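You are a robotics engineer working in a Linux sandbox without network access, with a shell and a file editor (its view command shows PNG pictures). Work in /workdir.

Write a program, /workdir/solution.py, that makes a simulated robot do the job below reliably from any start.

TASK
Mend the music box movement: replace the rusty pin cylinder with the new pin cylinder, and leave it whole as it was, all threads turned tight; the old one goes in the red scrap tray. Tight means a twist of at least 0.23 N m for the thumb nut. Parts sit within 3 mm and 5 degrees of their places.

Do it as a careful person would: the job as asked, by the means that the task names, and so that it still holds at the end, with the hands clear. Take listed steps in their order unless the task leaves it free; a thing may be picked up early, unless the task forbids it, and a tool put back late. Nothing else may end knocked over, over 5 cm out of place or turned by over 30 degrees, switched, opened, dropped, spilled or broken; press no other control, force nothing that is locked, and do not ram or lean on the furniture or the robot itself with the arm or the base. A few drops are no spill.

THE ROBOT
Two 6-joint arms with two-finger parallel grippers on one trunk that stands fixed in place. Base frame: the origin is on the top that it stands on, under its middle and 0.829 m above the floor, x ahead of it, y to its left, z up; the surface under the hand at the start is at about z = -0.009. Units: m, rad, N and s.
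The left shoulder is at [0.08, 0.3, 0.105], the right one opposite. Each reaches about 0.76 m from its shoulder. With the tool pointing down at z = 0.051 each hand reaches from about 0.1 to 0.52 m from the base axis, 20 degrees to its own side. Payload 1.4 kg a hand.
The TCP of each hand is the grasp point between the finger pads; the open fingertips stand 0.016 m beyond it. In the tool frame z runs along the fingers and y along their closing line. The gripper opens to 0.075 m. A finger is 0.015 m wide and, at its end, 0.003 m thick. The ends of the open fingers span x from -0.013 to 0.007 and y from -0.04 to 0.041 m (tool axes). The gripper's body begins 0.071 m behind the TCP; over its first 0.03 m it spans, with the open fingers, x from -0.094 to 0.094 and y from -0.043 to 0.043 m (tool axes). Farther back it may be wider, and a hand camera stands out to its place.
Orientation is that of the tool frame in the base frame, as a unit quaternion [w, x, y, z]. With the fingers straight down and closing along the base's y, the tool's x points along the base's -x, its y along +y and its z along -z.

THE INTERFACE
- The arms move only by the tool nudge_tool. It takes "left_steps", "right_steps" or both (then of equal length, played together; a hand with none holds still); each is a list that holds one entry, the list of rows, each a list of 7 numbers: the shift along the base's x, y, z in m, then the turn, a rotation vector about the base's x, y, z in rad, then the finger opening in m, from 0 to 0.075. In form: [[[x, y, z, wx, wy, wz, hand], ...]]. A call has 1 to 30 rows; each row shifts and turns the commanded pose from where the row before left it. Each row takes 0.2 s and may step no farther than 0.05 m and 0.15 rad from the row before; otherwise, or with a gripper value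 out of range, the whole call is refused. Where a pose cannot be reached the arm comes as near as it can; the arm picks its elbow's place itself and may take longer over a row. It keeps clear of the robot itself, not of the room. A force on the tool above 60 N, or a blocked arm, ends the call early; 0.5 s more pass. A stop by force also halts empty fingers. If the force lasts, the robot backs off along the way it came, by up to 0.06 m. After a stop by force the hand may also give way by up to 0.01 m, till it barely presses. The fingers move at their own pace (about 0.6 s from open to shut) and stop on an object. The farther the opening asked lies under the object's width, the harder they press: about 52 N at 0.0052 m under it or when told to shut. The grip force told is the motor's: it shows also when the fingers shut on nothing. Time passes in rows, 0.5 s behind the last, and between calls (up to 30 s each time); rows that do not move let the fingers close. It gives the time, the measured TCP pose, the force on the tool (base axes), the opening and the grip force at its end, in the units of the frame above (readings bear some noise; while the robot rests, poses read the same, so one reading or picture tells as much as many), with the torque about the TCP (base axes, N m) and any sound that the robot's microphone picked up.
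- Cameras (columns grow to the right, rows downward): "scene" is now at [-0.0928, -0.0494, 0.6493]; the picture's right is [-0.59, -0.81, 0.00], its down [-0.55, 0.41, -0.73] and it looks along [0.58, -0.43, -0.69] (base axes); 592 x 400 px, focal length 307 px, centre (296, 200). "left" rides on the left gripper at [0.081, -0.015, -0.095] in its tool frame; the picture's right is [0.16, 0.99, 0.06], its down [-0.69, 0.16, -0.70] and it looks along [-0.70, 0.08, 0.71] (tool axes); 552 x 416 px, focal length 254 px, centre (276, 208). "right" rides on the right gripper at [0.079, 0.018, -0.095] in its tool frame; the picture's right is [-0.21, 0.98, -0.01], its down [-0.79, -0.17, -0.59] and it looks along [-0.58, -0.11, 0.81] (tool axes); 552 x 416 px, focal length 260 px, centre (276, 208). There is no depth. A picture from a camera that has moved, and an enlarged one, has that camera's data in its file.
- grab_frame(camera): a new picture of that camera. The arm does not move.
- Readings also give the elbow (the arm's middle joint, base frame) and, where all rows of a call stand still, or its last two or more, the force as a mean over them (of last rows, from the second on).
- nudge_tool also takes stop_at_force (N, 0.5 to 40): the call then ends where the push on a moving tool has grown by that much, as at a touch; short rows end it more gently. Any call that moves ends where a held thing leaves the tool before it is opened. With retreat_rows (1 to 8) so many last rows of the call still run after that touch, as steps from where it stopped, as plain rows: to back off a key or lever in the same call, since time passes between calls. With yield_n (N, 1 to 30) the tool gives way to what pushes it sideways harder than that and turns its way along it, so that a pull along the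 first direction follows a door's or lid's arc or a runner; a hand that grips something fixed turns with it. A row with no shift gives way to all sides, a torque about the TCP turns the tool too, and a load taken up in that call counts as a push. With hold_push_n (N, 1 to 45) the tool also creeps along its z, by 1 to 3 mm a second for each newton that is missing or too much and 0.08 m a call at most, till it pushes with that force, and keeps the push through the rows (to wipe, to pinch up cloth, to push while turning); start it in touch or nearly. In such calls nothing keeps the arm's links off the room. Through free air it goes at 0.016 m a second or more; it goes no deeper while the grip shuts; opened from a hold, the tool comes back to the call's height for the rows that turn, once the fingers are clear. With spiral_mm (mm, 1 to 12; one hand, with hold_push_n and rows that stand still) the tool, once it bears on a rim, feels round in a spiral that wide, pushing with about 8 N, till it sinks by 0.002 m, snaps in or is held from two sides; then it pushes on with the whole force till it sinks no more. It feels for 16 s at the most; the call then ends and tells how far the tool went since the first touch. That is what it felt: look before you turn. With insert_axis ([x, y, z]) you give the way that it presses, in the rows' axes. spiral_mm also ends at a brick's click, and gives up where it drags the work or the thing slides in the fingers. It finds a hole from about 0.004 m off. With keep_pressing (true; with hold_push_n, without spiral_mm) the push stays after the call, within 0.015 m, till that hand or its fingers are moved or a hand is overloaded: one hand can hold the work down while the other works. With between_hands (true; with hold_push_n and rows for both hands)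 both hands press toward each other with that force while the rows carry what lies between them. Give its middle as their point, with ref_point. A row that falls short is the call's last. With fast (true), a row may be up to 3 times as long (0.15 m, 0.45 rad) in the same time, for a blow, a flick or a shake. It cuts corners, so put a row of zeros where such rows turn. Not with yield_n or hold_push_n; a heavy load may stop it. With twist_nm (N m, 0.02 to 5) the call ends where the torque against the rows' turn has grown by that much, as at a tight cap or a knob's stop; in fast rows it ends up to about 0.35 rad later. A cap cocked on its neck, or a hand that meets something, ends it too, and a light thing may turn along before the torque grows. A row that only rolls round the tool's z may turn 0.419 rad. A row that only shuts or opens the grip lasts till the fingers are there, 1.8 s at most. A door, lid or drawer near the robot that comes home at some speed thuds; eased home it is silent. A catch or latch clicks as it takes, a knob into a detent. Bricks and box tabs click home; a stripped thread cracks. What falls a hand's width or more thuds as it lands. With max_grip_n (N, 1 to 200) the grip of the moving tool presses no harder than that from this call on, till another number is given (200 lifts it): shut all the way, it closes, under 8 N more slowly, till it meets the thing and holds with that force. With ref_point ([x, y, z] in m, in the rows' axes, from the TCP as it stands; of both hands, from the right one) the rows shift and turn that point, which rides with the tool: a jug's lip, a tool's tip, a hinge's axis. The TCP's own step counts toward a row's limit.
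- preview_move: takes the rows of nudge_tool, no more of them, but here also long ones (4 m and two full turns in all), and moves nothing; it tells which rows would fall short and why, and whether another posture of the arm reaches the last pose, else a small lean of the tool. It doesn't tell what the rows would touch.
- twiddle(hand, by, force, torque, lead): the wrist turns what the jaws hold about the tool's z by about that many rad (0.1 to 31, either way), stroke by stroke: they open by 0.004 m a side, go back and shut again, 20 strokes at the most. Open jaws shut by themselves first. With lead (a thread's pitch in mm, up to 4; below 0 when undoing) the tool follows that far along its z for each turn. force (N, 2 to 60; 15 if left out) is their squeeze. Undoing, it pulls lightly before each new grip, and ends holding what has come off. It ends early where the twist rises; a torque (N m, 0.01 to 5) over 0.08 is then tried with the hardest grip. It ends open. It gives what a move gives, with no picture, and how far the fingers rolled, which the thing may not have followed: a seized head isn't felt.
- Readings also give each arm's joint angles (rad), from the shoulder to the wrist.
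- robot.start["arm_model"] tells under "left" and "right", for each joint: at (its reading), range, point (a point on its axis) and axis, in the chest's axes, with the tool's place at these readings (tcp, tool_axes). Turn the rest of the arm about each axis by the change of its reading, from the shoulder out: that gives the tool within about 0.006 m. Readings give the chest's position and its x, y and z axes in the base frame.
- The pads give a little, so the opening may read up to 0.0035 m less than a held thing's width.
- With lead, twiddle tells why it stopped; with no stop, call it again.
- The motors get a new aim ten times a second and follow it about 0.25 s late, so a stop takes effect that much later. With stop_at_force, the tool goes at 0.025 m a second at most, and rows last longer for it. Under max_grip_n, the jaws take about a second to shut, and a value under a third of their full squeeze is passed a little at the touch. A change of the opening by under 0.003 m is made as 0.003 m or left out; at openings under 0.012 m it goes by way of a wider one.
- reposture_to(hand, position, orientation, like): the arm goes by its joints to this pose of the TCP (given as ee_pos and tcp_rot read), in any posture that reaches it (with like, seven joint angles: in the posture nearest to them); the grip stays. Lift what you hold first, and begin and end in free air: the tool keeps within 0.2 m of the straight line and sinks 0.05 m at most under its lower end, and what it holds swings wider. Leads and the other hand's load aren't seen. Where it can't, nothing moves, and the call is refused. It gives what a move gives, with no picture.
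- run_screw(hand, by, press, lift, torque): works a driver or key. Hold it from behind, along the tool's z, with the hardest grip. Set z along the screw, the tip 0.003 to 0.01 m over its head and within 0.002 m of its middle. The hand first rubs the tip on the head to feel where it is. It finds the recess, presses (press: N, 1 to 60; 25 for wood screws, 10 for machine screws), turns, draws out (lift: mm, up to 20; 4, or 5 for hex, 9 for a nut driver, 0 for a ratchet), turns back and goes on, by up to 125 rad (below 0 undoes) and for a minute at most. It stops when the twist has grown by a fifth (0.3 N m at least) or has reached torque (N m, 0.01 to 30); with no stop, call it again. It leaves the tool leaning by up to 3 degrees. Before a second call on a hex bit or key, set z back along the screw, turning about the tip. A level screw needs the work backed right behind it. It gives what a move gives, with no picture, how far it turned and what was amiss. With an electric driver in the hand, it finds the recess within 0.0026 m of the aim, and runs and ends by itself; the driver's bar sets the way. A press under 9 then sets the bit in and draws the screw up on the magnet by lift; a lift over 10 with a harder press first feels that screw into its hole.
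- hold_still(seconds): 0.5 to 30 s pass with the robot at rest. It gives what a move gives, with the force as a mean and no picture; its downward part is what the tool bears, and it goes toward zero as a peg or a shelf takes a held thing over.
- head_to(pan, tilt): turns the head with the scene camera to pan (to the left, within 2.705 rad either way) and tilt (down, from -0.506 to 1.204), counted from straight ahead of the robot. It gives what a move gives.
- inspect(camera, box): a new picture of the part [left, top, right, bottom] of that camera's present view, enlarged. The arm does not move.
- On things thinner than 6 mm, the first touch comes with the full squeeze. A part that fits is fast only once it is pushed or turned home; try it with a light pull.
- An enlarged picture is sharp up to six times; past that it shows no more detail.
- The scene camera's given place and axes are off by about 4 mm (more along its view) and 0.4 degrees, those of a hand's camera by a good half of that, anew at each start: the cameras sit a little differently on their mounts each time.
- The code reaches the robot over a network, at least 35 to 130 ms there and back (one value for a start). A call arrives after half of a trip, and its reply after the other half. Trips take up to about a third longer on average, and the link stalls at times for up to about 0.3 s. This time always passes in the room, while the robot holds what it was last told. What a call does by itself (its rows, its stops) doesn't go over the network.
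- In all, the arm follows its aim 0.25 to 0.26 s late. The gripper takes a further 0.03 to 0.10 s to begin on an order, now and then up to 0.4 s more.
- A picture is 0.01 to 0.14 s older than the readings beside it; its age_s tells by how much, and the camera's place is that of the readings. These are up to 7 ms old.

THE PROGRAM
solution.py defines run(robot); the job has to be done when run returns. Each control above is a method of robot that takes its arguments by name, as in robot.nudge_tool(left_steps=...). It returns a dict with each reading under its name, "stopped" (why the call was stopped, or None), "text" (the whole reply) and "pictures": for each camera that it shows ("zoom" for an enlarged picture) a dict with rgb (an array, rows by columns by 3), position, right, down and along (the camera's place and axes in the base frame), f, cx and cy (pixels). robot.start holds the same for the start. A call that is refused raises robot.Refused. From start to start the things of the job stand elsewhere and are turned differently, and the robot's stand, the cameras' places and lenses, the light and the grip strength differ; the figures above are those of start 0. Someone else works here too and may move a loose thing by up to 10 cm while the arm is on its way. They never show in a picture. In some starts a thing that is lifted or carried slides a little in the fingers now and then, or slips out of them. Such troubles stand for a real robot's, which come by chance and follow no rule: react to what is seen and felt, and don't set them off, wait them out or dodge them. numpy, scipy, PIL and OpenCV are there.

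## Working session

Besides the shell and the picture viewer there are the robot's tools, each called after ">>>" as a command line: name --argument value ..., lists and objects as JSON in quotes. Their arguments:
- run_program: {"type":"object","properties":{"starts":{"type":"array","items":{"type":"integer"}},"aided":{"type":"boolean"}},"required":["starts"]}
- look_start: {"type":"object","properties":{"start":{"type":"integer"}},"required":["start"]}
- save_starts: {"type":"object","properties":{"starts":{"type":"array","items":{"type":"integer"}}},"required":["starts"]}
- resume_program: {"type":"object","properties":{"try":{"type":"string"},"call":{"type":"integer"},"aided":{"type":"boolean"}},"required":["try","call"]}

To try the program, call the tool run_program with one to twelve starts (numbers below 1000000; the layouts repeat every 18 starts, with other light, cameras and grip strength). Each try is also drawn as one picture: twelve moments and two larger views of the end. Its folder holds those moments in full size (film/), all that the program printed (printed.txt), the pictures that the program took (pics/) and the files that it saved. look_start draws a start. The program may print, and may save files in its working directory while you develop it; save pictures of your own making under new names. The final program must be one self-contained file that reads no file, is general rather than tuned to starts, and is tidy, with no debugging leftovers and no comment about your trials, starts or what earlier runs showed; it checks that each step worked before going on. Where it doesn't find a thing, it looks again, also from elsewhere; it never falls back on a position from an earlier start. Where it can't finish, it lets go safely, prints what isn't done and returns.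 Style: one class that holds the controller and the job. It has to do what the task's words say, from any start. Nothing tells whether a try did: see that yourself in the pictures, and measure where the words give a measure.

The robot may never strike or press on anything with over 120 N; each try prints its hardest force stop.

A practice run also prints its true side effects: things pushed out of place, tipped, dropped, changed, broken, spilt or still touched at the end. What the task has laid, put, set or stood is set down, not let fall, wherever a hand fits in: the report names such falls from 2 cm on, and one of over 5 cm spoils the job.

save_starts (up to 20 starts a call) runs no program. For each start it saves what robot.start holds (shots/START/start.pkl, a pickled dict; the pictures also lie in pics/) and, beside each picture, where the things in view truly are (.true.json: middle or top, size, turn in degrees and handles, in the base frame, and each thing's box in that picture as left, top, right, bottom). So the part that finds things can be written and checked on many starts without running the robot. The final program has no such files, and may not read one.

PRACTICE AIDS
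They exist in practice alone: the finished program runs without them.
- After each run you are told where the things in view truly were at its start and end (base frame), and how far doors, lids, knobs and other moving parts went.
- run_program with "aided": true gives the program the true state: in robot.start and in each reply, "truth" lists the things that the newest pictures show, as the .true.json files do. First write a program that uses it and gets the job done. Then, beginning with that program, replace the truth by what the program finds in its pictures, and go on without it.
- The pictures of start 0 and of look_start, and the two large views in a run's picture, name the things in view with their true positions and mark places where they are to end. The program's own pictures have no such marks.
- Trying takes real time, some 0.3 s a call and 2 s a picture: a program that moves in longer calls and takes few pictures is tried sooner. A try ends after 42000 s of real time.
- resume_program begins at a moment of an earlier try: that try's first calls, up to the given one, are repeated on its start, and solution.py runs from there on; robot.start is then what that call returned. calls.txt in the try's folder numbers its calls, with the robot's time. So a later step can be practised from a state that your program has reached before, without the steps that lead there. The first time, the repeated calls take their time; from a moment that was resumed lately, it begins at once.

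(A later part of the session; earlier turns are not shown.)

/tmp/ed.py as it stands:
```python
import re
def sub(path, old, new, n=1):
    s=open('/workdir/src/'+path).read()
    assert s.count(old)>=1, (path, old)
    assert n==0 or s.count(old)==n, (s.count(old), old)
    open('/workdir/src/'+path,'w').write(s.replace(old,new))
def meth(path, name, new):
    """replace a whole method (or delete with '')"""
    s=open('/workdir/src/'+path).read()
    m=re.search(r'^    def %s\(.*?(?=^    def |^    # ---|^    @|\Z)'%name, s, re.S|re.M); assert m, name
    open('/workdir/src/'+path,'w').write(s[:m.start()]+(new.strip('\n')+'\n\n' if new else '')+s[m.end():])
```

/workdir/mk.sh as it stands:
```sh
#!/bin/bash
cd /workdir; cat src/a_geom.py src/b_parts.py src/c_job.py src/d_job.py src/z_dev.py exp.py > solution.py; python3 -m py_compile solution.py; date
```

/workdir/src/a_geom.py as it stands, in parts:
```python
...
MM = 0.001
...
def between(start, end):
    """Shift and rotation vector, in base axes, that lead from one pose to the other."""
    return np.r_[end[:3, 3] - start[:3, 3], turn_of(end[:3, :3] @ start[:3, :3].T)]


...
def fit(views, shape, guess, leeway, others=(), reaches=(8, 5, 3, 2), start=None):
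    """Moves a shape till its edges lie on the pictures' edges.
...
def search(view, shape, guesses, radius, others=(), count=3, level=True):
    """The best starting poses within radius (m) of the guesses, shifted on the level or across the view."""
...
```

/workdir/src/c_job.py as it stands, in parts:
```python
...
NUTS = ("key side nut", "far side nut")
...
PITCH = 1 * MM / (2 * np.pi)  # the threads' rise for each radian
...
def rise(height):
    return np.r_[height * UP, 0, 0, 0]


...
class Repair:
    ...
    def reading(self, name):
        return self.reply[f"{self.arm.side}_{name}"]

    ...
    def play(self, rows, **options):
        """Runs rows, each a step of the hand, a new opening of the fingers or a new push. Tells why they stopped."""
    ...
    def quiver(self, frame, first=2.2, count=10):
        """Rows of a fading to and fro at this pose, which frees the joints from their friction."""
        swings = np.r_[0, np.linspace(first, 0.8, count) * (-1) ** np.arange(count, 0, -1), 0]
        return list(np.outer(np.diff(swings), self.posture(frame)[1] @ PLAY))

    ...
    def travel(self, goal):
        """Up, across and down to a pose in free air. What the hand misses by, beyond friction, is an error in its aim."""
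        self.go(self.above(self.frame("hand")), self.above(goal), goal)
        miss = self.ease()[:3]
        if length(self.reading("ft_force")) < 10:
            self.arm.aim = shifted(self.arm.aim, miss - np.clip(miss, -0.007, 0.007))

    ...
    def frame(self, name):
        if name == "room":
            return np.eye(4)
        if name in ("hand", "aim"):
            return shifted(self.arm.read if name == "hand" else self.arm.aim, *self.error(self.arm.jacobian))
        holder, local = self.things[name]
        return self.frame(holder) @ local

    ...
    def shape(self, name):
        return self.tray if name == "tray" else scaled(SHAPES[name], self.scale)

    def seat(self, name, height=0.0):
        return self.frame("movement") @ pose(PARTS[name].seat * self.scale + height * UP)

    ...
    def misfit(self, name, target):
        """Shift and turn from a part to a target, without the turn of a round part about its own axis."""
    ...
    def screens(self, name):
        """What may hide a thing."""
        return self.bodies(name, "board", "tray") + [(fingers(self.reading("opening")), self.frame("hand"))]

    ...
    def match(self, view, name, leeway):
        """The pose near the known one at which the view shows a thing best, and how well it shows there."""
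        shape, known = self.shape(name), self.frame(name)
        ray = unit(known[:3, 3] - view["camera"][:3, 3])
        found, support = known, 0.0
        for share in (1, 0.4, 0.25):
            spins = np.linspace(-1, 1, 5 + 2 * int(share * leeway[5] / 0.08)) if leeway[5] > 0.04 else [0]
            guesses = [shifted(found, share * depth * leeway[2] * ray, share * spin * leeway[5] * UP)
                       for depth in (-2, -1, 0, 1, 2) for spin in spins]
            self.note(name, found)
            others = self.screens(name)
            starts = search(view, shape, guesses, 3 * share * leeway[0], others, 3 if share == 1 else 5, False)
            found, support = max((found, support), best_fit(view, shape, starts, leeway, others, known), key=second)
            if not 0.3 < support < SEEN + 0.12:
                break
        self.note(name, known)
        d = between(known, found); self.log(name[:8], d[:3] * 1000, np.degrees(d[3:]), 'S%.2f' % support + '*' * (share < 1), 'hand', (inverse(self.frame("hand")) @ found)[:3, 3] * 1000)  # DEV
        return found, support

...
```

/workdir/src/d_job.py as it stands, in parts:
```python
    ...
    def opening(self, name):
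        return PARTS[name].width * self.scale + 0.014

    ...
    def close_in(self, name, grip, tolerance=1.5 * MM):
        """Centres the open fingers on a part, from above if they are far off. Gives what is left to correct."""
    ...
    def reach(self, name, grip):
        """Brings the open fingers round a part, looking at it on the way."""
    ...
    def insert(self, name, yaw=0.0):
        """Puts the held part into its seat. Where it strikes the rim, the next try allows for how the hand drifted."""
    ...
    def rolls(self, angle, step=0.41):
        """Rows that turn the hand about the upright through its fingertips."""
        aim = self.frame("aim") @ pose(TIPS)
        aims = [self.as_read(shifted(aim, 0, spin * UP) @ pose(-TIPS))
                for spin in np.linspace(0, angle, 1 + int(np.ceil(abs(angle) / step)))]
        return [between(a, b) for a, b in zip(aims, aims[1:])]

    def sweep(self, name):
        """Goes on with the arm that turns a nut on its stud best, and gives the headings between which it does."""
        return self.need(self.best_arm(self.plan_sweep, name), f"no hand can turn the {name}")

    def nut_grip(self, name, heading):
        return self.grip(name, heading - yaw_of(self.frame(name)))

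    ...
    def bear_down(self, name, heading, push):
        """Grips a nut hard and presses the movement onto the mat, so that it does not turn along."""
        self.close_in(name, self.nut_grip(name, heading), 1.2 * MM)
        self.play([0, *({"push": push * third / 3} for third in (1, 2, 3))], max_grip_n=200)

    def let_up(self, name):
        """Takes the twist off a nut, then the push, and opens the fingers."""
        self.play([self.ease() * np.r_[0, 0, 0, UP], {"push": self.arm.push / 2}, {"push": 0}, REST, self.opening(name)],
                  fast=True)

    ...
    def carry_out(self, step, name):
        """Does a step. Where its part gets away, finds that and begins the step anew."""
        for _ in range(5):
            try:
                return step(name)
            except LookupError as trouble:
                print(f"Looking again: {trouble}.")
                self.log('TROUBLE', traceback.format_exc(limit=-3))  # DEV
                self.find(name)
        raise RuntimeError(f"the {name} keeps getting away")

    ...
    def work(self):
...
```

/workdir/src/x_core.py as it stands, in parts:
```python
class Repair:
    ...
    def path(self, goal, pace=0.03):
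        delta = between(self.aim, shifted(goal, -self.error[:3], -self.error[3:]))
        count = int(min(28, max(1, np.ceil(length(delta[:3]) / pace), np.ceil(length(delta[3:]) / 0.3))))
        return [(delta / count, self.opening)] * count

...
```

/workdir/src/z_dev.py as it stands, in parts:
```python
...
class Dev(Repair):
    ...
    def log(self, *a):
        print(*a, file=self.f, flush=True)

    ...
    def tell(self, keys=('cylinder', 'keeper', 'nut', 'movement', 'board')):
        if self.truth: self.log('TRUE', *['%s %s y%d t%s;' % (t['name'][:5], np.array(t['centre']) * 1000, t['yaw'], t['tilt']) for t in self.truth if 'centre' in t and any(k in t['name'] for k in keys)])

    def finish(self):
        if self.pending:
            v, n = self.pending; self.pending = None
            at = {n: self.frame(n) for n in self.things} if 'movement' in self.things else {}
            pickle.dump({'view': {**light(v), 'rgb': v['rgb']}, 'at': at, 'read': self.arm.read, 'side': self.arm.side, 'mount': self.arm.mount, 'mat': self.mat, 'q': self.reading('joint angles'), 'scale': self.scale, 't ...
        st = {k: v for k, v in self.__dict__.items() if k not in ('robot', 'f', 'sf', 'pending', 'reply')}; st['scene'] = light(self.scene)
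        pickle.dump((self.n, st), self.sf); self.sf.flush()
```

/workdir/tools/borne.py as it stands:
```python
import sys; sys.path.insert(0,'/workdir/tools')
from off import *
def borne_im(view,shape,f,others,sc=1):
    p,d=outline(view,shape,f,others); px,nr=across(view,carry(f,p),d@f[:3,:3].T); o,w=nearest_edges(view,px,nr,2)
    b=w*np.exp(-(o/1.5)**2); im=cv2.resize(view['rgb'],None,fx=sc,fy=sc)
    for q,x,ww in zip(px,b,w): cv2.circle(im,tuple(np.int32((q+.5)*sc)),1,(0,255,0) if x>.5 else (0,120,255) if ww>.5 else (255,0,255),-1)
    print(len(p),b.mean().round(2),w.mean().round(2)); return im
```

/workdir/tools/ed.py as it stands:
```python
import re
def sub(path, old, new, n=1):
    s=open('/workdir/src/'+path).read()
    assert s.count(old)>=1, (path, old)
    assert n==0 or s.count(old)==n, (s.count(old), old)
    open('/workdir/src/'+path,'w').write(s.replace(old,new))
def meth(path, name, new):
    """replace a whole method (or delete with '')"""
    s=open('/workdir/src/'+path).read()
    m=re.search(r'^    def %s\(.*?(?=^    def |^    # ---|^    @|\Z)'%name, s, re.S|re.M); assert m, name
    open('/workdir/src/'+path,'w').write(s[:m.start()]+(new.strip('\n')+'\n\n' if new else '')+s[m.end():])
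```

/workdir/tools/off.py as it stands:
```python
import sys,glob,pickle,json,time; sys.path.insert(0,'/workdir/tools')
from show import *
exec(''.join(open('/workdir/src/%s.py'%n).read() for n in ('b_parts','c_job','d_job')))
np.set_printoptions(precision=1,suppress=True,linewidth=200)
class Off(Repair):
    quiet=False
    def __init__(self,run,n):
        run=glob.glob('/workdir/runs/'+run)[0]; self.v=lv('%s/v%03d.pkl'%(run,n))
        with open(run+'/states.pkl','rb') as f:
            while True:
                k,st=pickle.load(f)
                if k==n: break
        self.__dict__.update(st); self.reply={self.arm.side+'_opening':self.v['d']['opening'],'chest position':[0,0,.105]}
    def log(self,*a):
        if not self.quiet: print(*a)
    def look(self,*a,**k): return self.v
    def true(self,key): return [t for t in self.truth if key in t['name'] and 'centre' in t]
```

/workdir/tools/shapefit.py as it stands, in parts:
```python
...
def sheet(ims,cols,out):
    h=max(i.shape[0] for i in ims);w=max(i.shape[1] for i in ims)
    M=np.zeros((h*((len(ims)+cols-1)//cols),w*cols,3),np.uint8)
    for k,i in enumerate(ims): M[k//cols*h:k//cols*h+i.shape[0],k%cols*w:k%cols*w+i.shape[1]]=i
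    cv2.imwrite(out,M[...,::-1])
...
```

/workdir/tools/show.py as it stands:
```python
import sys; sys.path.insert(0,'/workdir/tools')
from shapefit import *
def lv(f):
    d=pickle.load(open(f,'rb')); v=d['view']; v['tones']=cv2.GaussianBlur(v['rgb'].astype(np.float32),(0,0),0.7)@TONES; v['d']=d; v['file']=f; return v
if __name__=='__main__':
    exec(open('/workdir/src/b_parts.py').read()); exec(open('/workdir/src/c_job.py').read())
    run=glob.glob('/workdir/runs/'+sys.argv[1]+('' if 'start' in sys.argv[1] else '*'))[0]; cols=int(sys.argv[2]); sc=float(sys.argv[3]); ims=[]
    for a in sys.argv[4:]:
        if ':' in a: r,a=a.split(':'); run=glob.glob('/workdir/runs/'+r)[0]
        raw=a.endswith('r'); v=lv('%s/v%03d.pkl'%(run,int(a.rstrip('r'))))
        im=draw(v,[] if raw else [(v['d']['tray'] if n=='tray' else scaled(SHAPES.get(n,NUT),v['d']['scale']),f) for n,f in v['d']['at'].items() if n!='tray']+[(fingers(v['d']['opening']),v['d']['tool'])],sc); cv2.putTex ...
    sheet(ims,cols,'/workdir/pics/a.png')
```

```bash
cd /workdir && ./lgs 034_start52 300 345 170; python3 tools/show.py 032_start38 2 1 68 77
```

```text
 #300 l=[-2.8 4.3 -13.3] [0.4 -0.1 0.9] n12 op0 -> [377.2 50.2 92.2] [-2.1 -1.4 69.8] F [-3 1 -2] Mz 0.01 op 22.1 34 
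 #301 l=[0.5 -0.7 1.1] [-0.2 -0.2 0.1] n12 op0 -> [378.5 48.4 93.3] [-2.5 -1.9 70.1] F [3 -2 1] Mz -0.04 op 22.1 35 
#302 movement [-1 -0.9 -0.4] [0 -0.2 -0.2] S0.72 hand [54.1 -30.5 84.5]
#303 far side [0 0 0.1] [0 0.1 0] S0.72 hand [-1.3 0.1 6.7]
LINE [-1.8 -0.6 0.7] [0 -0.3 0]
 #304 l=[-1.3 -0.6 0] [0.1 -0.3 -0.3] n12 op0 -> [377.7 48.8 92.6] [-2.5 -2.2 69.9] F [3 -2 1] Mz 0.01 op 21.8 34 
#305 movement [-0.2 0.8 -2] [0.2 0.4 0.1] S0.66 hand [53.5 -30.6 85.9]
#306 far side [0 0 0] S0.73 hand [-1.3 0.1 6.7]
LINE [-0.8 -0.2 -0.5] [0.2 0.3 0]
 #307 l=[0.1 -0.1 -14.5] [0 0 0] n10 op0 -> [379.3 48.3 87.4] [-3.1 -2.9 69.9] F [0 -1 4] Mz -0.02 op 21.8 34 
#308 movement [-0.1 -0.4 0.2] [-0.1 0.1 0] S0.68 hand [53.4 -27.7 81.3]
#309 far side [0 -0.1 0.2] [-0.1 0.1 0] S0.69 hand [-1.1 0.1 6.6]
SINK [2.2 -0.8 12.4] [2.2 -0.8 12.4]
 #310 l=[0 0 13.3] [0 0 0] n9 op0 -> [377.4 48.7 92.8] [-2.6 -2.3 69.7] F [0 1 0] Mz -0.04 op 21.8 34 
#311 movement [-0.9 -0.7 -0.4] [0 0.4 -0.1] S0.66 hand [53.9 -29.9 86.7]
#312 far side [0 0.1 -0.2] [0.1 -0.1 0] S0.73 hand [-1.3 0.1 6.8]
LINE [-2.5 -0.4 -1] [0.3 0.9 0]
 #313 l=[-1.9 -0.5 -0.3] [0.2 0.8 -0.1] n12 op0 -> [376.6 49.4 91.3] [-2.1 -1.4 69.9] F [-1 1 -2] Mz -0.01 op 21.8 34 
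 #314 l=[-0.6 -0.9 0.1] [-0.1 0 -0.1] n12 op0 -> [376 48 91.6] [-2.4 -1.2 69.9] F [-1 0 -1] Mz -0.02 op 21.8 34 
#315 movement [1.2 1.3 1] [-0.1 -0.2 0.2] S0.67* hand [51.1 -33.4 84.4]
#316 far side [0 -0.1 0.2] [-0.1 0 0] S0.77 hand [-1.2 0.1 6.6]
LINE [0.3 1.6 0.4] [0 -0.3 0]
 #317 l=[0.6 1.5 0.6] [0 -0.3 0.1] n12 op0 -> [375.3 48.9 91.5] [-2.1 -1.4 69.9] F [-2 2 -2] Mz -0.02 op 21.8 34 
#318 movement [-0.6 -1.2 1] [-0.1 -0.4 -0.2] S0.65 hand [53.5 -33.9 82.8]
#319 far side [0 0 0] S0.76 hand [-1.2 0.1 6.6]
LINE [-0.3 -0.3 1.7] [-0.4 -0.5 0]
 #320 l=[0.1 0 -14.5] [0 0 0] n10 op0 -> [376.9 48.2 82.9] [-2.6 -1.9 69.8] F [1 0 2] Mz -0.03 op 21.8 35 
#321 movement [0.5 0.1 0.2] [0.1 -0.2 0.2] S0.72 hand [52.9 -31.9 74.6]
#322 far side [0 -0.1 0.1] [-0.6 0.3 0] S0.75 hand [-1.1 0.1 6.5]
SINK [0.8 0.2 6.9] [0.8 0.2 6.9]
 #323 g40 tw l=[-7 2.5 -4] [2.7 -6.4 -154.6] n10 op0 -> [369.3 47.5 79.9] [-5.8 -1.6 -84.7] F [4 -5 6] Mz 0.07 op 21.8 34 
 #324 l=[7.1 -2.5 4.9] [-4.2 8.5 154.5] n20 op37 -> [376.2 49.5 78.6] [-2.2 -1.5 69.8] F [-3 2 -1] Mz -0.01 op 38.0 0 
#325 far side [-0.3 1 -1.1] S0.69 hand [-1.7 -0.5 3.2]
 #326 l=[1.1 0.2 5.6] [-1 -0.5 -0.8] n12 op37 -> [376.9 48.6 83.4] [-3.3 -1.9 68.8] F [2 -1 0] Mz -0.03 op 38.0 0 
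#327 far side [0.2 -0.3 0.2] S0.71 hand [-2.1 0.3 7.5]
 #328 g40 tw l=[-6.7 1.9 -4.5] [-4.7 4.4 -154.4] n10 op0 -> [370 48.8 79.5] [-3.4 -0.5 -83.9] F [-1 0 0] Mz -0.04 op 21.6 38  10 (left hand): TWIST; RESET 
 #329 l=[0 0 2] [0 0 0] n2 op37 -> [368.5 49.3 79.9] [-3.2 -0.2 -83.7] F [-2 1 -2] Mz -0.03 op 37.7 0 
 #330 l=[4.6 -0.7 0.5] [-1.8 5 104.1] n18 op37 -> [374.4 47.3 79.8] [-3.2 -1.7 20.6] F [3 -2 0] Mz 0.0 op 37.7 0 
 #331 l=[0.1 0.5 1.3] [0 -0.1 -0.1] n12 op37 -> [374.1 48.1 81.3] [-3.3 -1.9 20.5] F [4 -2 2] Mz -0.01 op 37.7 0 
#332 movement [0.8 -1.5 0.7] [-0.1 0.2 -0.6] S0.68 hand [9.1 -62.7 74.7]
far side [-0.2 -0.2 -0.8] S0.83 hand [-2.9 -1.6 7.4]
#333 far side [-0.3 0.2 0.2] S0.72 hand [-2.7 -1.6 7.1]
 #334 l=[4.3 -0.4 2.4] [-1.6 3 48.5] n14 op37 -> [377.8 48.6 84] [-3 -1.5 69.2] F [-1 0 0] Mz 0.03 op 37.7 0 
#335 far side [0.5 2.2 -0.5] S0.75 hand [-3.1 -0.3 8.6]
 #336 g40 tw l=[-6.8 2.2 -4.6] [-5.2 4.2 -154.4] n10 op0 -> [370.7 50.3 80.6] [-3.1 -0.4 -83.6] F [-1 2 0] Mz -0.07 op 21.8 34  10 (left hand): TWIST; RESET 
 #337 l=[0 0 2] [0 0 0] n2 op37 -> [370.9 50.8 80.8] [-3.1 -0.4 -83.6] F [-2 1 -1] Mz 0.03 op 38.0 0 
 #338 l=[5.8 -1.3 -1.2] [-1.8 4.8 103.9] n18 op37 -> [375.9 49.3 77.8] [-3.1 -1.5 20.5] F [0 0 0] Mz -0.01 op 38.0 0 
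 #339 l=[0.3 -0.2 2.2] [-0.1 -0.1 0] n12 op37 -> [377.1 48.5 80.4] [-3.3 -1.5 20.7] F [3 -3 1] Mz 0.02 op 38.0 0 
#340 movement [0.1 -1.7 0.3] [-0.1 0.1 0.1] S0.67 hand [10.9 -61.5 73.8]
far side [0.1 0 -0.3] S0.81 hand [-1.1 -0.5 7]
 #341 l=[-4.4 1.8 27.9] [2.2 -5.9 -105.8] n10 op37 -> [373.4 52 106.6] [-3.5 -0.6 -85] F [7 -4 2] Mz 0.04 op 38.0 0 
#342 movement [-1.6 -1.8 1.4] [-0.6 -0.1 0] S0.74 hand [-67.1 4.2 100.7]
far side [-0.6 -1.3 0.5] S0.79 hand [-5.5 -2.4 34.3]
 #343 l=[-2.4 -2 -6.6] [-0.6 -0.1 -0.1] n12 op37 -> [370.2 47.8 104] [-4.6 -0.9 -85.5] F [-3 3 -2] Mz -0.04 op 38.0 0 
 #344 l=[0.1 0.3 -23.1] [0.1 -0.1 0] n12 op37 -> [368.8 49.9 77.8] [-4.2 -0.5 -85.5] F [-3 3 -3] Mz 0.01 op 38.0 0 
#345 far side [0.2 1 0.4] S0.59* hand [-2 1.9 5.3]
```

View /workdir/pics/a.png

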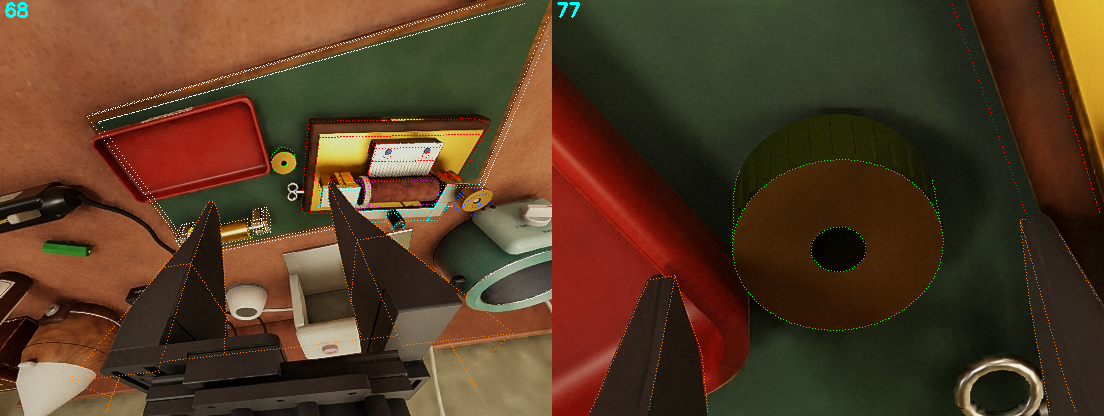

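```bash
cd /workdir && python3 - <<'EOF'
import sys; sys.path.insert(0,'tools')
from ed import *
meth('d_job.py','stroke','''
    def stroke(self, name, start, end, slow=False, **options):
        """Turns a nut from one heading of the hand to another, pressing the movement onto the mat, and comes back open.

        Gives the twist at the end, or None if it was stopped.
        """
        miss = rise(0.004)
        if self.arm.opening:
            miss = self.close_in(name, self.nut_grip(name, start), 2 * MM)
            self.play([0, {"push": 12}], max_grip_n=40)
        origin = self.frame("aim")
        if self.play(self.rolls(end - start, 0.145 if slow else 0.41), fast=not slow, **options):
            self.play([rise(0.002), self.opening(name)])
            return None
        twist, onward = self.reading("moment")[2], rise((end - start) * PITCH) + 0.7 * miss
        self.play([{"push": 0}, onward, self.opening(name), *self.rolls(start - end), *self.quiver(origin)], fast=True)
        return twist
''')
EOF
cat > exp.py <<'EOF'
def run(robot):
    j=Dev(robot,resume=('034_start52',288))
    try:
        j.work(); j.tell()
        if j.done==10:
            name=NUTS[1]; a,b=j.sweep(name); h=max(a,(a+b)/2-.3); j.reach(name,j.nut_grip(name,h)); j.bear_down(name,h,25); M=[]
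            for _ in range(12): j.play(j.rolls(0.025)); M.append(j.reading('moment')[2])
            j.log('LOOSEN',M); j.let_up(name); j.travel(j.arm.home)
    finally: j.finish()
EOF
./mk.sh
```

```text
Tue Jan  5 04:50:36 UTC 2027
```

>>> resume_program --try "034_start52" --call 288 --aided true

```text
start 52: the program ran to its end; ended at 1064 s after 252 calls; force stops 0; side effects: none; picture: runs/035_start52/film.png
truly, at the start (base frame, m): new pin cylinder middle [0.42, -0.215, 0.025], turned -79.0 degrees; bearing keeper middle [0.387, -0.003, 0.058], turned -86.0 degrees; thumb nut middle [0.373, 0.057, 0.06], turned -60.0 degrees; thumb nut middle [0.383, -0.065, 0.059], turned 19.0 degrees; rusty pin cylinder middle [0.378, -0.004, 0.045], turned -86.0 degrees; red scrap tray top [0.328, -0.23, 0.007], turned -79.0 degrees; roller heater switch middle [0.415, 0.3, 0.023], turned to -0.0 degrees (shut 0.0, open 50.0); roller heater lid middle [0.469, 0.387, 0.097], turned to -0.0 degrees (shut 0.0, open 95.0); curling wand switch middle [0.366, -0.392, 0.04], turned to -0.0 degrees (shut 0.0, open 50.0); red scrap tray middle [0.328, -0.23, 0.01], turned -79.0 degrees; roller heater middle [0.47, 0.387, 0.03], turned -79.0 degrees; wax heat dial middle [0.417, 0.147, 0.035], turned to 0.0 degrees (shut 0.0, open 140.0); wax warmer middle [0.503, 0.164, 0.033], turned -79.0 degrees; rechargeable cell middle [0.497, -0.4, 0.004], turned -75.0 degrees; hair dryer middle [0.281, 0.366, 0.031], turned -79.0 degrees; curling wand middle [0.39, -0.489, 0.014], turned -79.0 degrees
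truly, at the end (base frame, m): new pin cylinder middle [0.387, -0.002, 0.045], turned -87.0 degrees; bearing keeper middle [0.397, -0.002, 0.058], turned -87.0 degrees; thumb nut middle [0.384, 0.059, 0.059], turned -103.0 degrees; thumb nut middle [0.39, -0.064, 0.059], turned -42.0 degrees; rusty pin cylinder middle [0.33, -0.232, 0.019], turned -79.0 degrees; red scrap tray top [0.328, -0.228, 0.007], turned -79.0 degrees; roller heater switch middle [0.415, 0.3, 0.023], turned to -0.0 degrees (shut 0.0, open 50.0); hair dryer middle [0.281, 0.366, 0.031], turned -79.0 degrees; red scrap tray middle [0.328, -0.228, 0.01], turned -79.0 degrees; curling wand switch middle [0.366, -0.392, 0.04], turned to -0.0 degrees (shut 0.0, open 50.0); roller heater lid middle [0.469, 0.387, 0.097], turned to -0.0 degrees (shut 0.0, open 95.0); wax heat dial middle [0.417, 0.147, 0.035], turned to 0.0 degrees (shut 0.0, open 140.0); hot roller middle [0.288, 0.459, 0.025], turned 101.0 degrees; roller heater middle [0.47, 0.387, 0.03], turned -79.0 degrees; curling wand middle [0.39, -0.489, 0.014], turned -79.0 degrees; repair board middle [0.352, -0.108, 0.012], turned -79.0 degrees
truly, parts that move: roller heater switch turns from 0 (shut) to 50 (open) degrees: -0 at the start, -0 to -0 on the way, -0 at the end; roller heater lid turns from 0 (shut) to 95 (open) degrees: -0 at the start, -0 to -0 on the way, -0 at the end; curling wand switch turns from 0 (shut) to 50 (open) degrees: -0 at the start, -0 to -0 on the way, -0 at the end; wax heat dial turns from 0 (shut) to 140 (open) degrees: 0 at the start, 0 to 0 on the way, 0 at the end; sprung minus contact slides from 0 (shut) to 4 (open) mm: -0 at the start, -0 to -0 on the way, -0 at the end
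Stopped because the new cylinder does not seem to sit right in the movement. Not done: inspect work the movement.
```

```bash
cd /workdir && ./lg 035_start52 | grep -E "=====|TRUE|TWISTS|LOOSEN|REFUS|reach" | sed 's/new p[^;]*; //; s/rusty.*//' | cut -c1-200; ./lg 035_start52 | grep -E "twist=" | sed 's/.*n\([0-9]*\) op0.*F/n\1 F/' | cut -c1-50 | paste - - - 
```

```text
TRUE beari [392 -6 58] y-83 t0; thumb [266 -25 9] y-128 t0; thumb [284 -127 9] y-55 t0; 
===== 6 screw_on far side nut after call 289
TWISTS [0.0 0.0 0.11 0.2 0.16 0.27 0.33 0.35] 0.09
TWISTS [0.0 0.0 0.33 0.43 0.45] 0.09
TWISTS [0.0 0.0 0.44 0.49] 0.09
TRUE beari [393 -1 58] y-84 t0; thumb [376 58 59] y-100 t0; thumb [284 -125 9] y-55 t0; 
===== 7 screw_on key side nut after call 425
TWISTS [0.0 0.0 0.24 0.29 0.23 0.35 0.4 0.43] 0.07
TWISTS [0.0 0.0 0.42 0.42 0.45 0.62] 0.07
TWISTS [0.0 0.0 0.36 0.59] 0.07
TRUE beari [397 -2 58] y-87 t0; thumb [384 59 59] y-103 t0; thumb [390 -64 59] y-42 t0; 
===== 8 scrap 
TRUE beari [397 -2 58] y-87 t0; thumb [384 59 59] y-103 t0; thumb [390 -64 59] y-42 t0; 
===== 9 inspect_work movement after call 536
TRUE music [382 -3 33] y-87 t0; beari [397 -2 58] y-87 t0; thumb [384 59 59] y-103 t0; thumb [390 -64 59] y-42 t0; 
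n7 F [4 -5 4] Mz 0.08 op 21.8 34 	n7 F [1 -3 12] Mz 0.1 op 21.8 34 	n7 F [2 -5 14] Mz 0.1 op 21.8 34 
n7 F [2 -3 13] Mz 0.09 op 22.1 34 	n7 F [2 -4 14] Mz 0.13 op 22.1 34 	n7 F [3 -4 13] Mz 0.1 op 22.4 34 
n7 F [2 -4 12] Mz 0.08 op 22.4 35 	n7 F [1 -2 12] Mz 0.1 op 22.4 35 	n7 F [2 -4 12] Mz 0.1 op 22.1 34 
n7 F [1 -2 11] Mz 0.07 op 21.8 35 	n7 F [0 -3 14] Mz 0.07 op 21.8 35 	n7 F [2 -3 11] Mz 0.09 op 22.1 35 
n19 F [2 -4 12] Mz 0.07 op 22.4 35 	n19 F [0 -3 12] Mz 0.07 op 22.4 34 	n19 F [0 -5 12] Mz 0.08 op 22.4 35 
n19 F [-1 -1 11] Mz 0.1 op 22.1 35 	n19 F [0 1 1] Mz -0.14 op 21.8 35 stopped in row 1	n10 F [3 2 4] Mz 0.07 op 22.4 34 
n10 F [1 0 12] Mz 0.05 op 21.8 34 	n10 F [2 0 12] Mz 0.08 op 22.4 34 	n10 F [3 2 10] Mz 0.04 op 21.8 34 
n10 F [1 0 12] Mz 0.07 op 22.1 34 	n10 F [2 1 11] Mz 0.08 op 22.1 35 	n10 F [1 0 9] Mz 0.04 op 22.1 35 
n10 F [0 -2 11] Mz 0.07 op 22.4 35 	n27 F [0 -2 11] Mz 0.05 op 21.8 35 	n27 F [4 3 11] Mz 0.04 op 22.4 34 
n27 F [3 0 11] Mz 0.07 op 21.8 34 	n27 F [0 1 1] Mz -0.08 op 22.4 35 stopped in row 1	
```

```bash
cd /workdir && ./lgs 035_start52 533 545 170; python3 tools/show.py 035_start52 2 1 538 538r
```

```text
#533 movement [2 0.9 0] [0 -0.2 -1.4] S0.79 hand [-66.8 12.3 64.7]
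TRUE new p [387 -2 45] y-87 t0; beari [397 -2 58] y-87 t0; thumb [384 59 59] y-103 t0; thumb [390 -64 59] y-42 t0; rusty [330 -232 19] y-79 t5;
===== 8 scrap rusty cylinder after call 533
 #534 r=[-65.3 -164.7 41.9] [-0.9 -1.5 -64.6] n9 op70 -> [331.6 -234.3 117.9] [-2.2 2.2 16.6] F [3 1 1] Mz 0.0 op 70.2 0 
#535 tray 8 [array([333.2 -230.7 11.1 79.6 133.7])]
#536 rusty cy [0.3 3 0.7] [0.1 0 -0.1] S0.71 hand [-0.1 -0.5 99.6]
TRUE new p [387 -2 45] y-87 t0; beari [397 -2 58] y-87 t0; thumb [384 59 59] y-103 t0; thumb [390 -64 59] y-42 t0; rusty [330 -232 19] y-79 t5;
===== 9 inspect_work movement after call 536
 #537 r=[43.1 227.7 -2] [5.8 -7 29.9] n10 op70 -> [370 -9.8 117.3] [3.8 -5.5 45.7] F [-1 -1 0] Mz -0.06 op 70.2 0 
#538 movement [-0.2 0.9 0.3] [0.3 0.1 0.1] S0.78 hand [0.2 -11.7 115.5]
new cyli [4.4 -0.5 5] [-0.6 -0.1 -0.1] S0.46* hand [-9.9 -16 69.4]
RuntimeError: the new cylinder does not seem to sit right in the movement
 #539 r=[-1.3 -2.1 2.4] [0.1 0.1 -0.4] n2 op70 -> [370.5 -10.3 117.3] [3.8 -5.5 45.7] F [-2 -3 -2] Mz 0.0 op 70.2 0 
 #540 r=[-59.4 -285.3 28.6] [-3.2 10.4 -42.8] n12 op70 -> [315.2 -294 146.9] [-0.3 3.4 2.6] F [0 1 -1] Mz -0.05 op 70.2 0 
TRUE music [382 -3 33] y-87 t0; new p [387 -2 45] y-87 t0; beari [397 -2 58] y-87 t0; thumb [384 59 59] y-103 t0; thumb [390 -64 59] y-42 t0; rusty [330 -232 19] y-79 t5;
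```

View /workdir/pics/a.png

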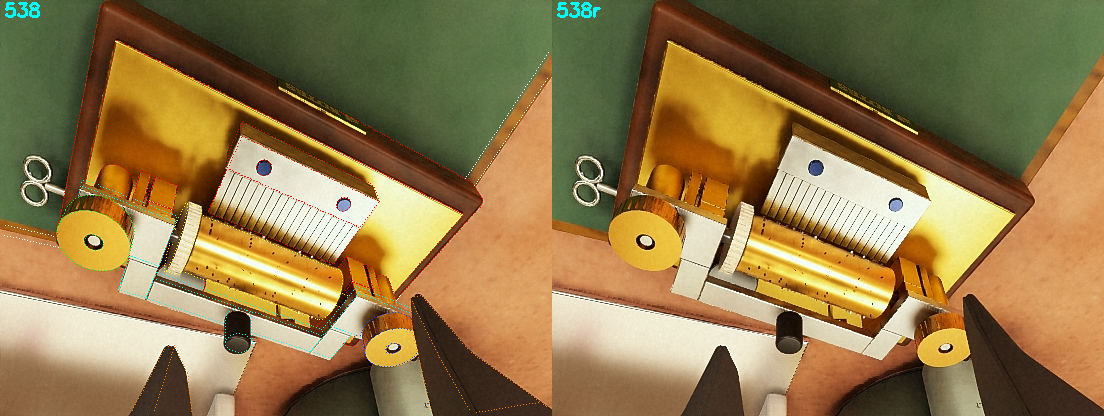

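```bash
cd /workdir && cat > /tmp/t.py <<'EOF'
import sys; sys.path.insert(0,'/workdir/tools')
from borne import *
o=Off('035_start52',538); n='new cylinder'
print(o.misfit(n,o.seat(n))*1000)
for f in (o.frame(n),o.seat(n)):
    for re in ((8,5,3),(5,3,2),(3,2)):
        g,s=fit([o.v],o.shape(n),f,[.002,.002,.002,.03,.03,.02],o.screens(n),re); print(re,between(o.seat(n),g)*1000,s)
sheet([borne_im(o.v,o.shape(n),g,o.screens(n),2)[300:800,200:800]],1,'/workdir/pics/a.png')
EOF
python3 /tmp/t.py
```

```text
[-0.4  0.6 -0.5  7.3  0.4  2.3]
(8, 5, 3) [ 0.5  0.  -0.6  7.2 -6.4  2.1] 0.83981617450838
(5, 3, 2) [ 0.5 -0.  -0.5  6.  -6.6  2.3] 0.8479645901403267
(3, 2) [ 0.5 -0.  -0.5  5.5 -6.5  2.4] 0.8486415262020306
(8, 5, 3) [ 0.5  0.  -0.6  8.7  0.5  2.8] 0.8595961452229472
(5, 3, 2) [ 0.5  0.  -0.6  8.2  0.5  3. ] 0.8598978258919764
(3, 2) [ 0.5  0.  -0.6  8.3  0.5  2.9] 0.8574390665823234
155 0.85 0.92
```

View /workdir/pics/a.png

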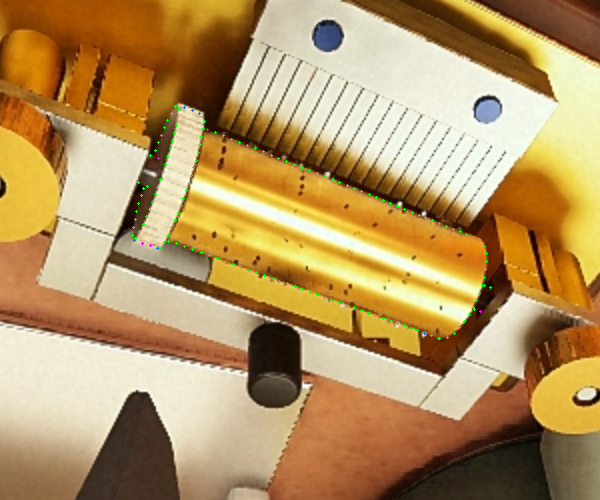

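```bash
cd /workdir && python3 - <<'EOF'
import sys; sys.path.insert(0,'tools')
from ed import *
sub('c_job.py','starts = search(view, shape, guesses, 3 * share * leeway[0], others, 3 if share == 1 else 5, False)','starts = [found, *search(view, shape, guesses, 3 * share * leeway[0], others, 3 if share == 1 else 5, False)]')
EOF
for d in runs/0[12][0-9]_* runs/03[0-5]_*; do n=$(grep -c "=====" $d/log.txt 2>/dev/null); p=$(grep -h "Looking again" $d/printed.txt 2>/dev/null| head -2 | sed 's/Looking again: //' | tr '\n' '|'); [ "${n:-0}" -ge 1 ] && echo -n "${d#runs/}:$n $p; "; done; echo; python3 tools/show.py 031_start54 3 0.66 68r 126r 143r 175r 128r 145r
```

```text
022_start0:9 ; 022_start11:5 the key side nut slipped out of the fingers.|the new cylinder is not where it was.|; 022_start4:8 ; 024_start11:9 the new cylinder is not where it was.|; 024_start13:8 the key side nut is not where it was.|; 024_start15:9 the far side nut is not where it was.|; 024_start16:4 the rusty cylinder is not in the tray.|the rusty cylinder is not where it was.|; 024_start17:9 ; 024_start19:9 the key side nut slipped out of the fingers.|; 024_start3:9 ; 024_start6:7 the new cylinder is not where it was.|the far side nut is not where it was.|; 025_start20:1 ; 025_start21:1 ; 025_start22:1 ; 025_start23:1 ; 025_start24:1 ; 025_start25:1 ; 025_start26:1 the key side nut is not where it was.|; 025_start27:1 ; 025_start28:1 ; 025_start30:1 ; 025_start32:1 ; 025_start34:1 ; 027_start26:1 the key side nut is not where it was.|; 027_start27:1 the key side nut is not where it was.|the fingers do not get round the key side nut.|; 028_start26:7 ; 028_start27:7 ; 029_start26:4 the key side nut is not where it was.|; 030_start38:5 ; 030_start39:10 ; 030_start40:10 the new cylinder is not where it was.|the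 new cylinder is not where it was.|; 030_start41:10 ; 030_start42:10 ; 030_start43:10 ; 030_start44:10 ; 030_start45:10 ; 030_start46:10 ; 030_start48:3 the keeper slipped out of the fingers.|; 030_start50:10 the far side nut is not where it was.|; 030_start52:2 ; 031_start54:5 ; 032_start38:1 the key side nut slipped out of the fingers.|the fingers do not get round the key side nut.|; 032_start44:10 ; 032_start52:8 the far side nut is not where it was.|; 034_start52:7 ; 035_start52:4 ; 
```

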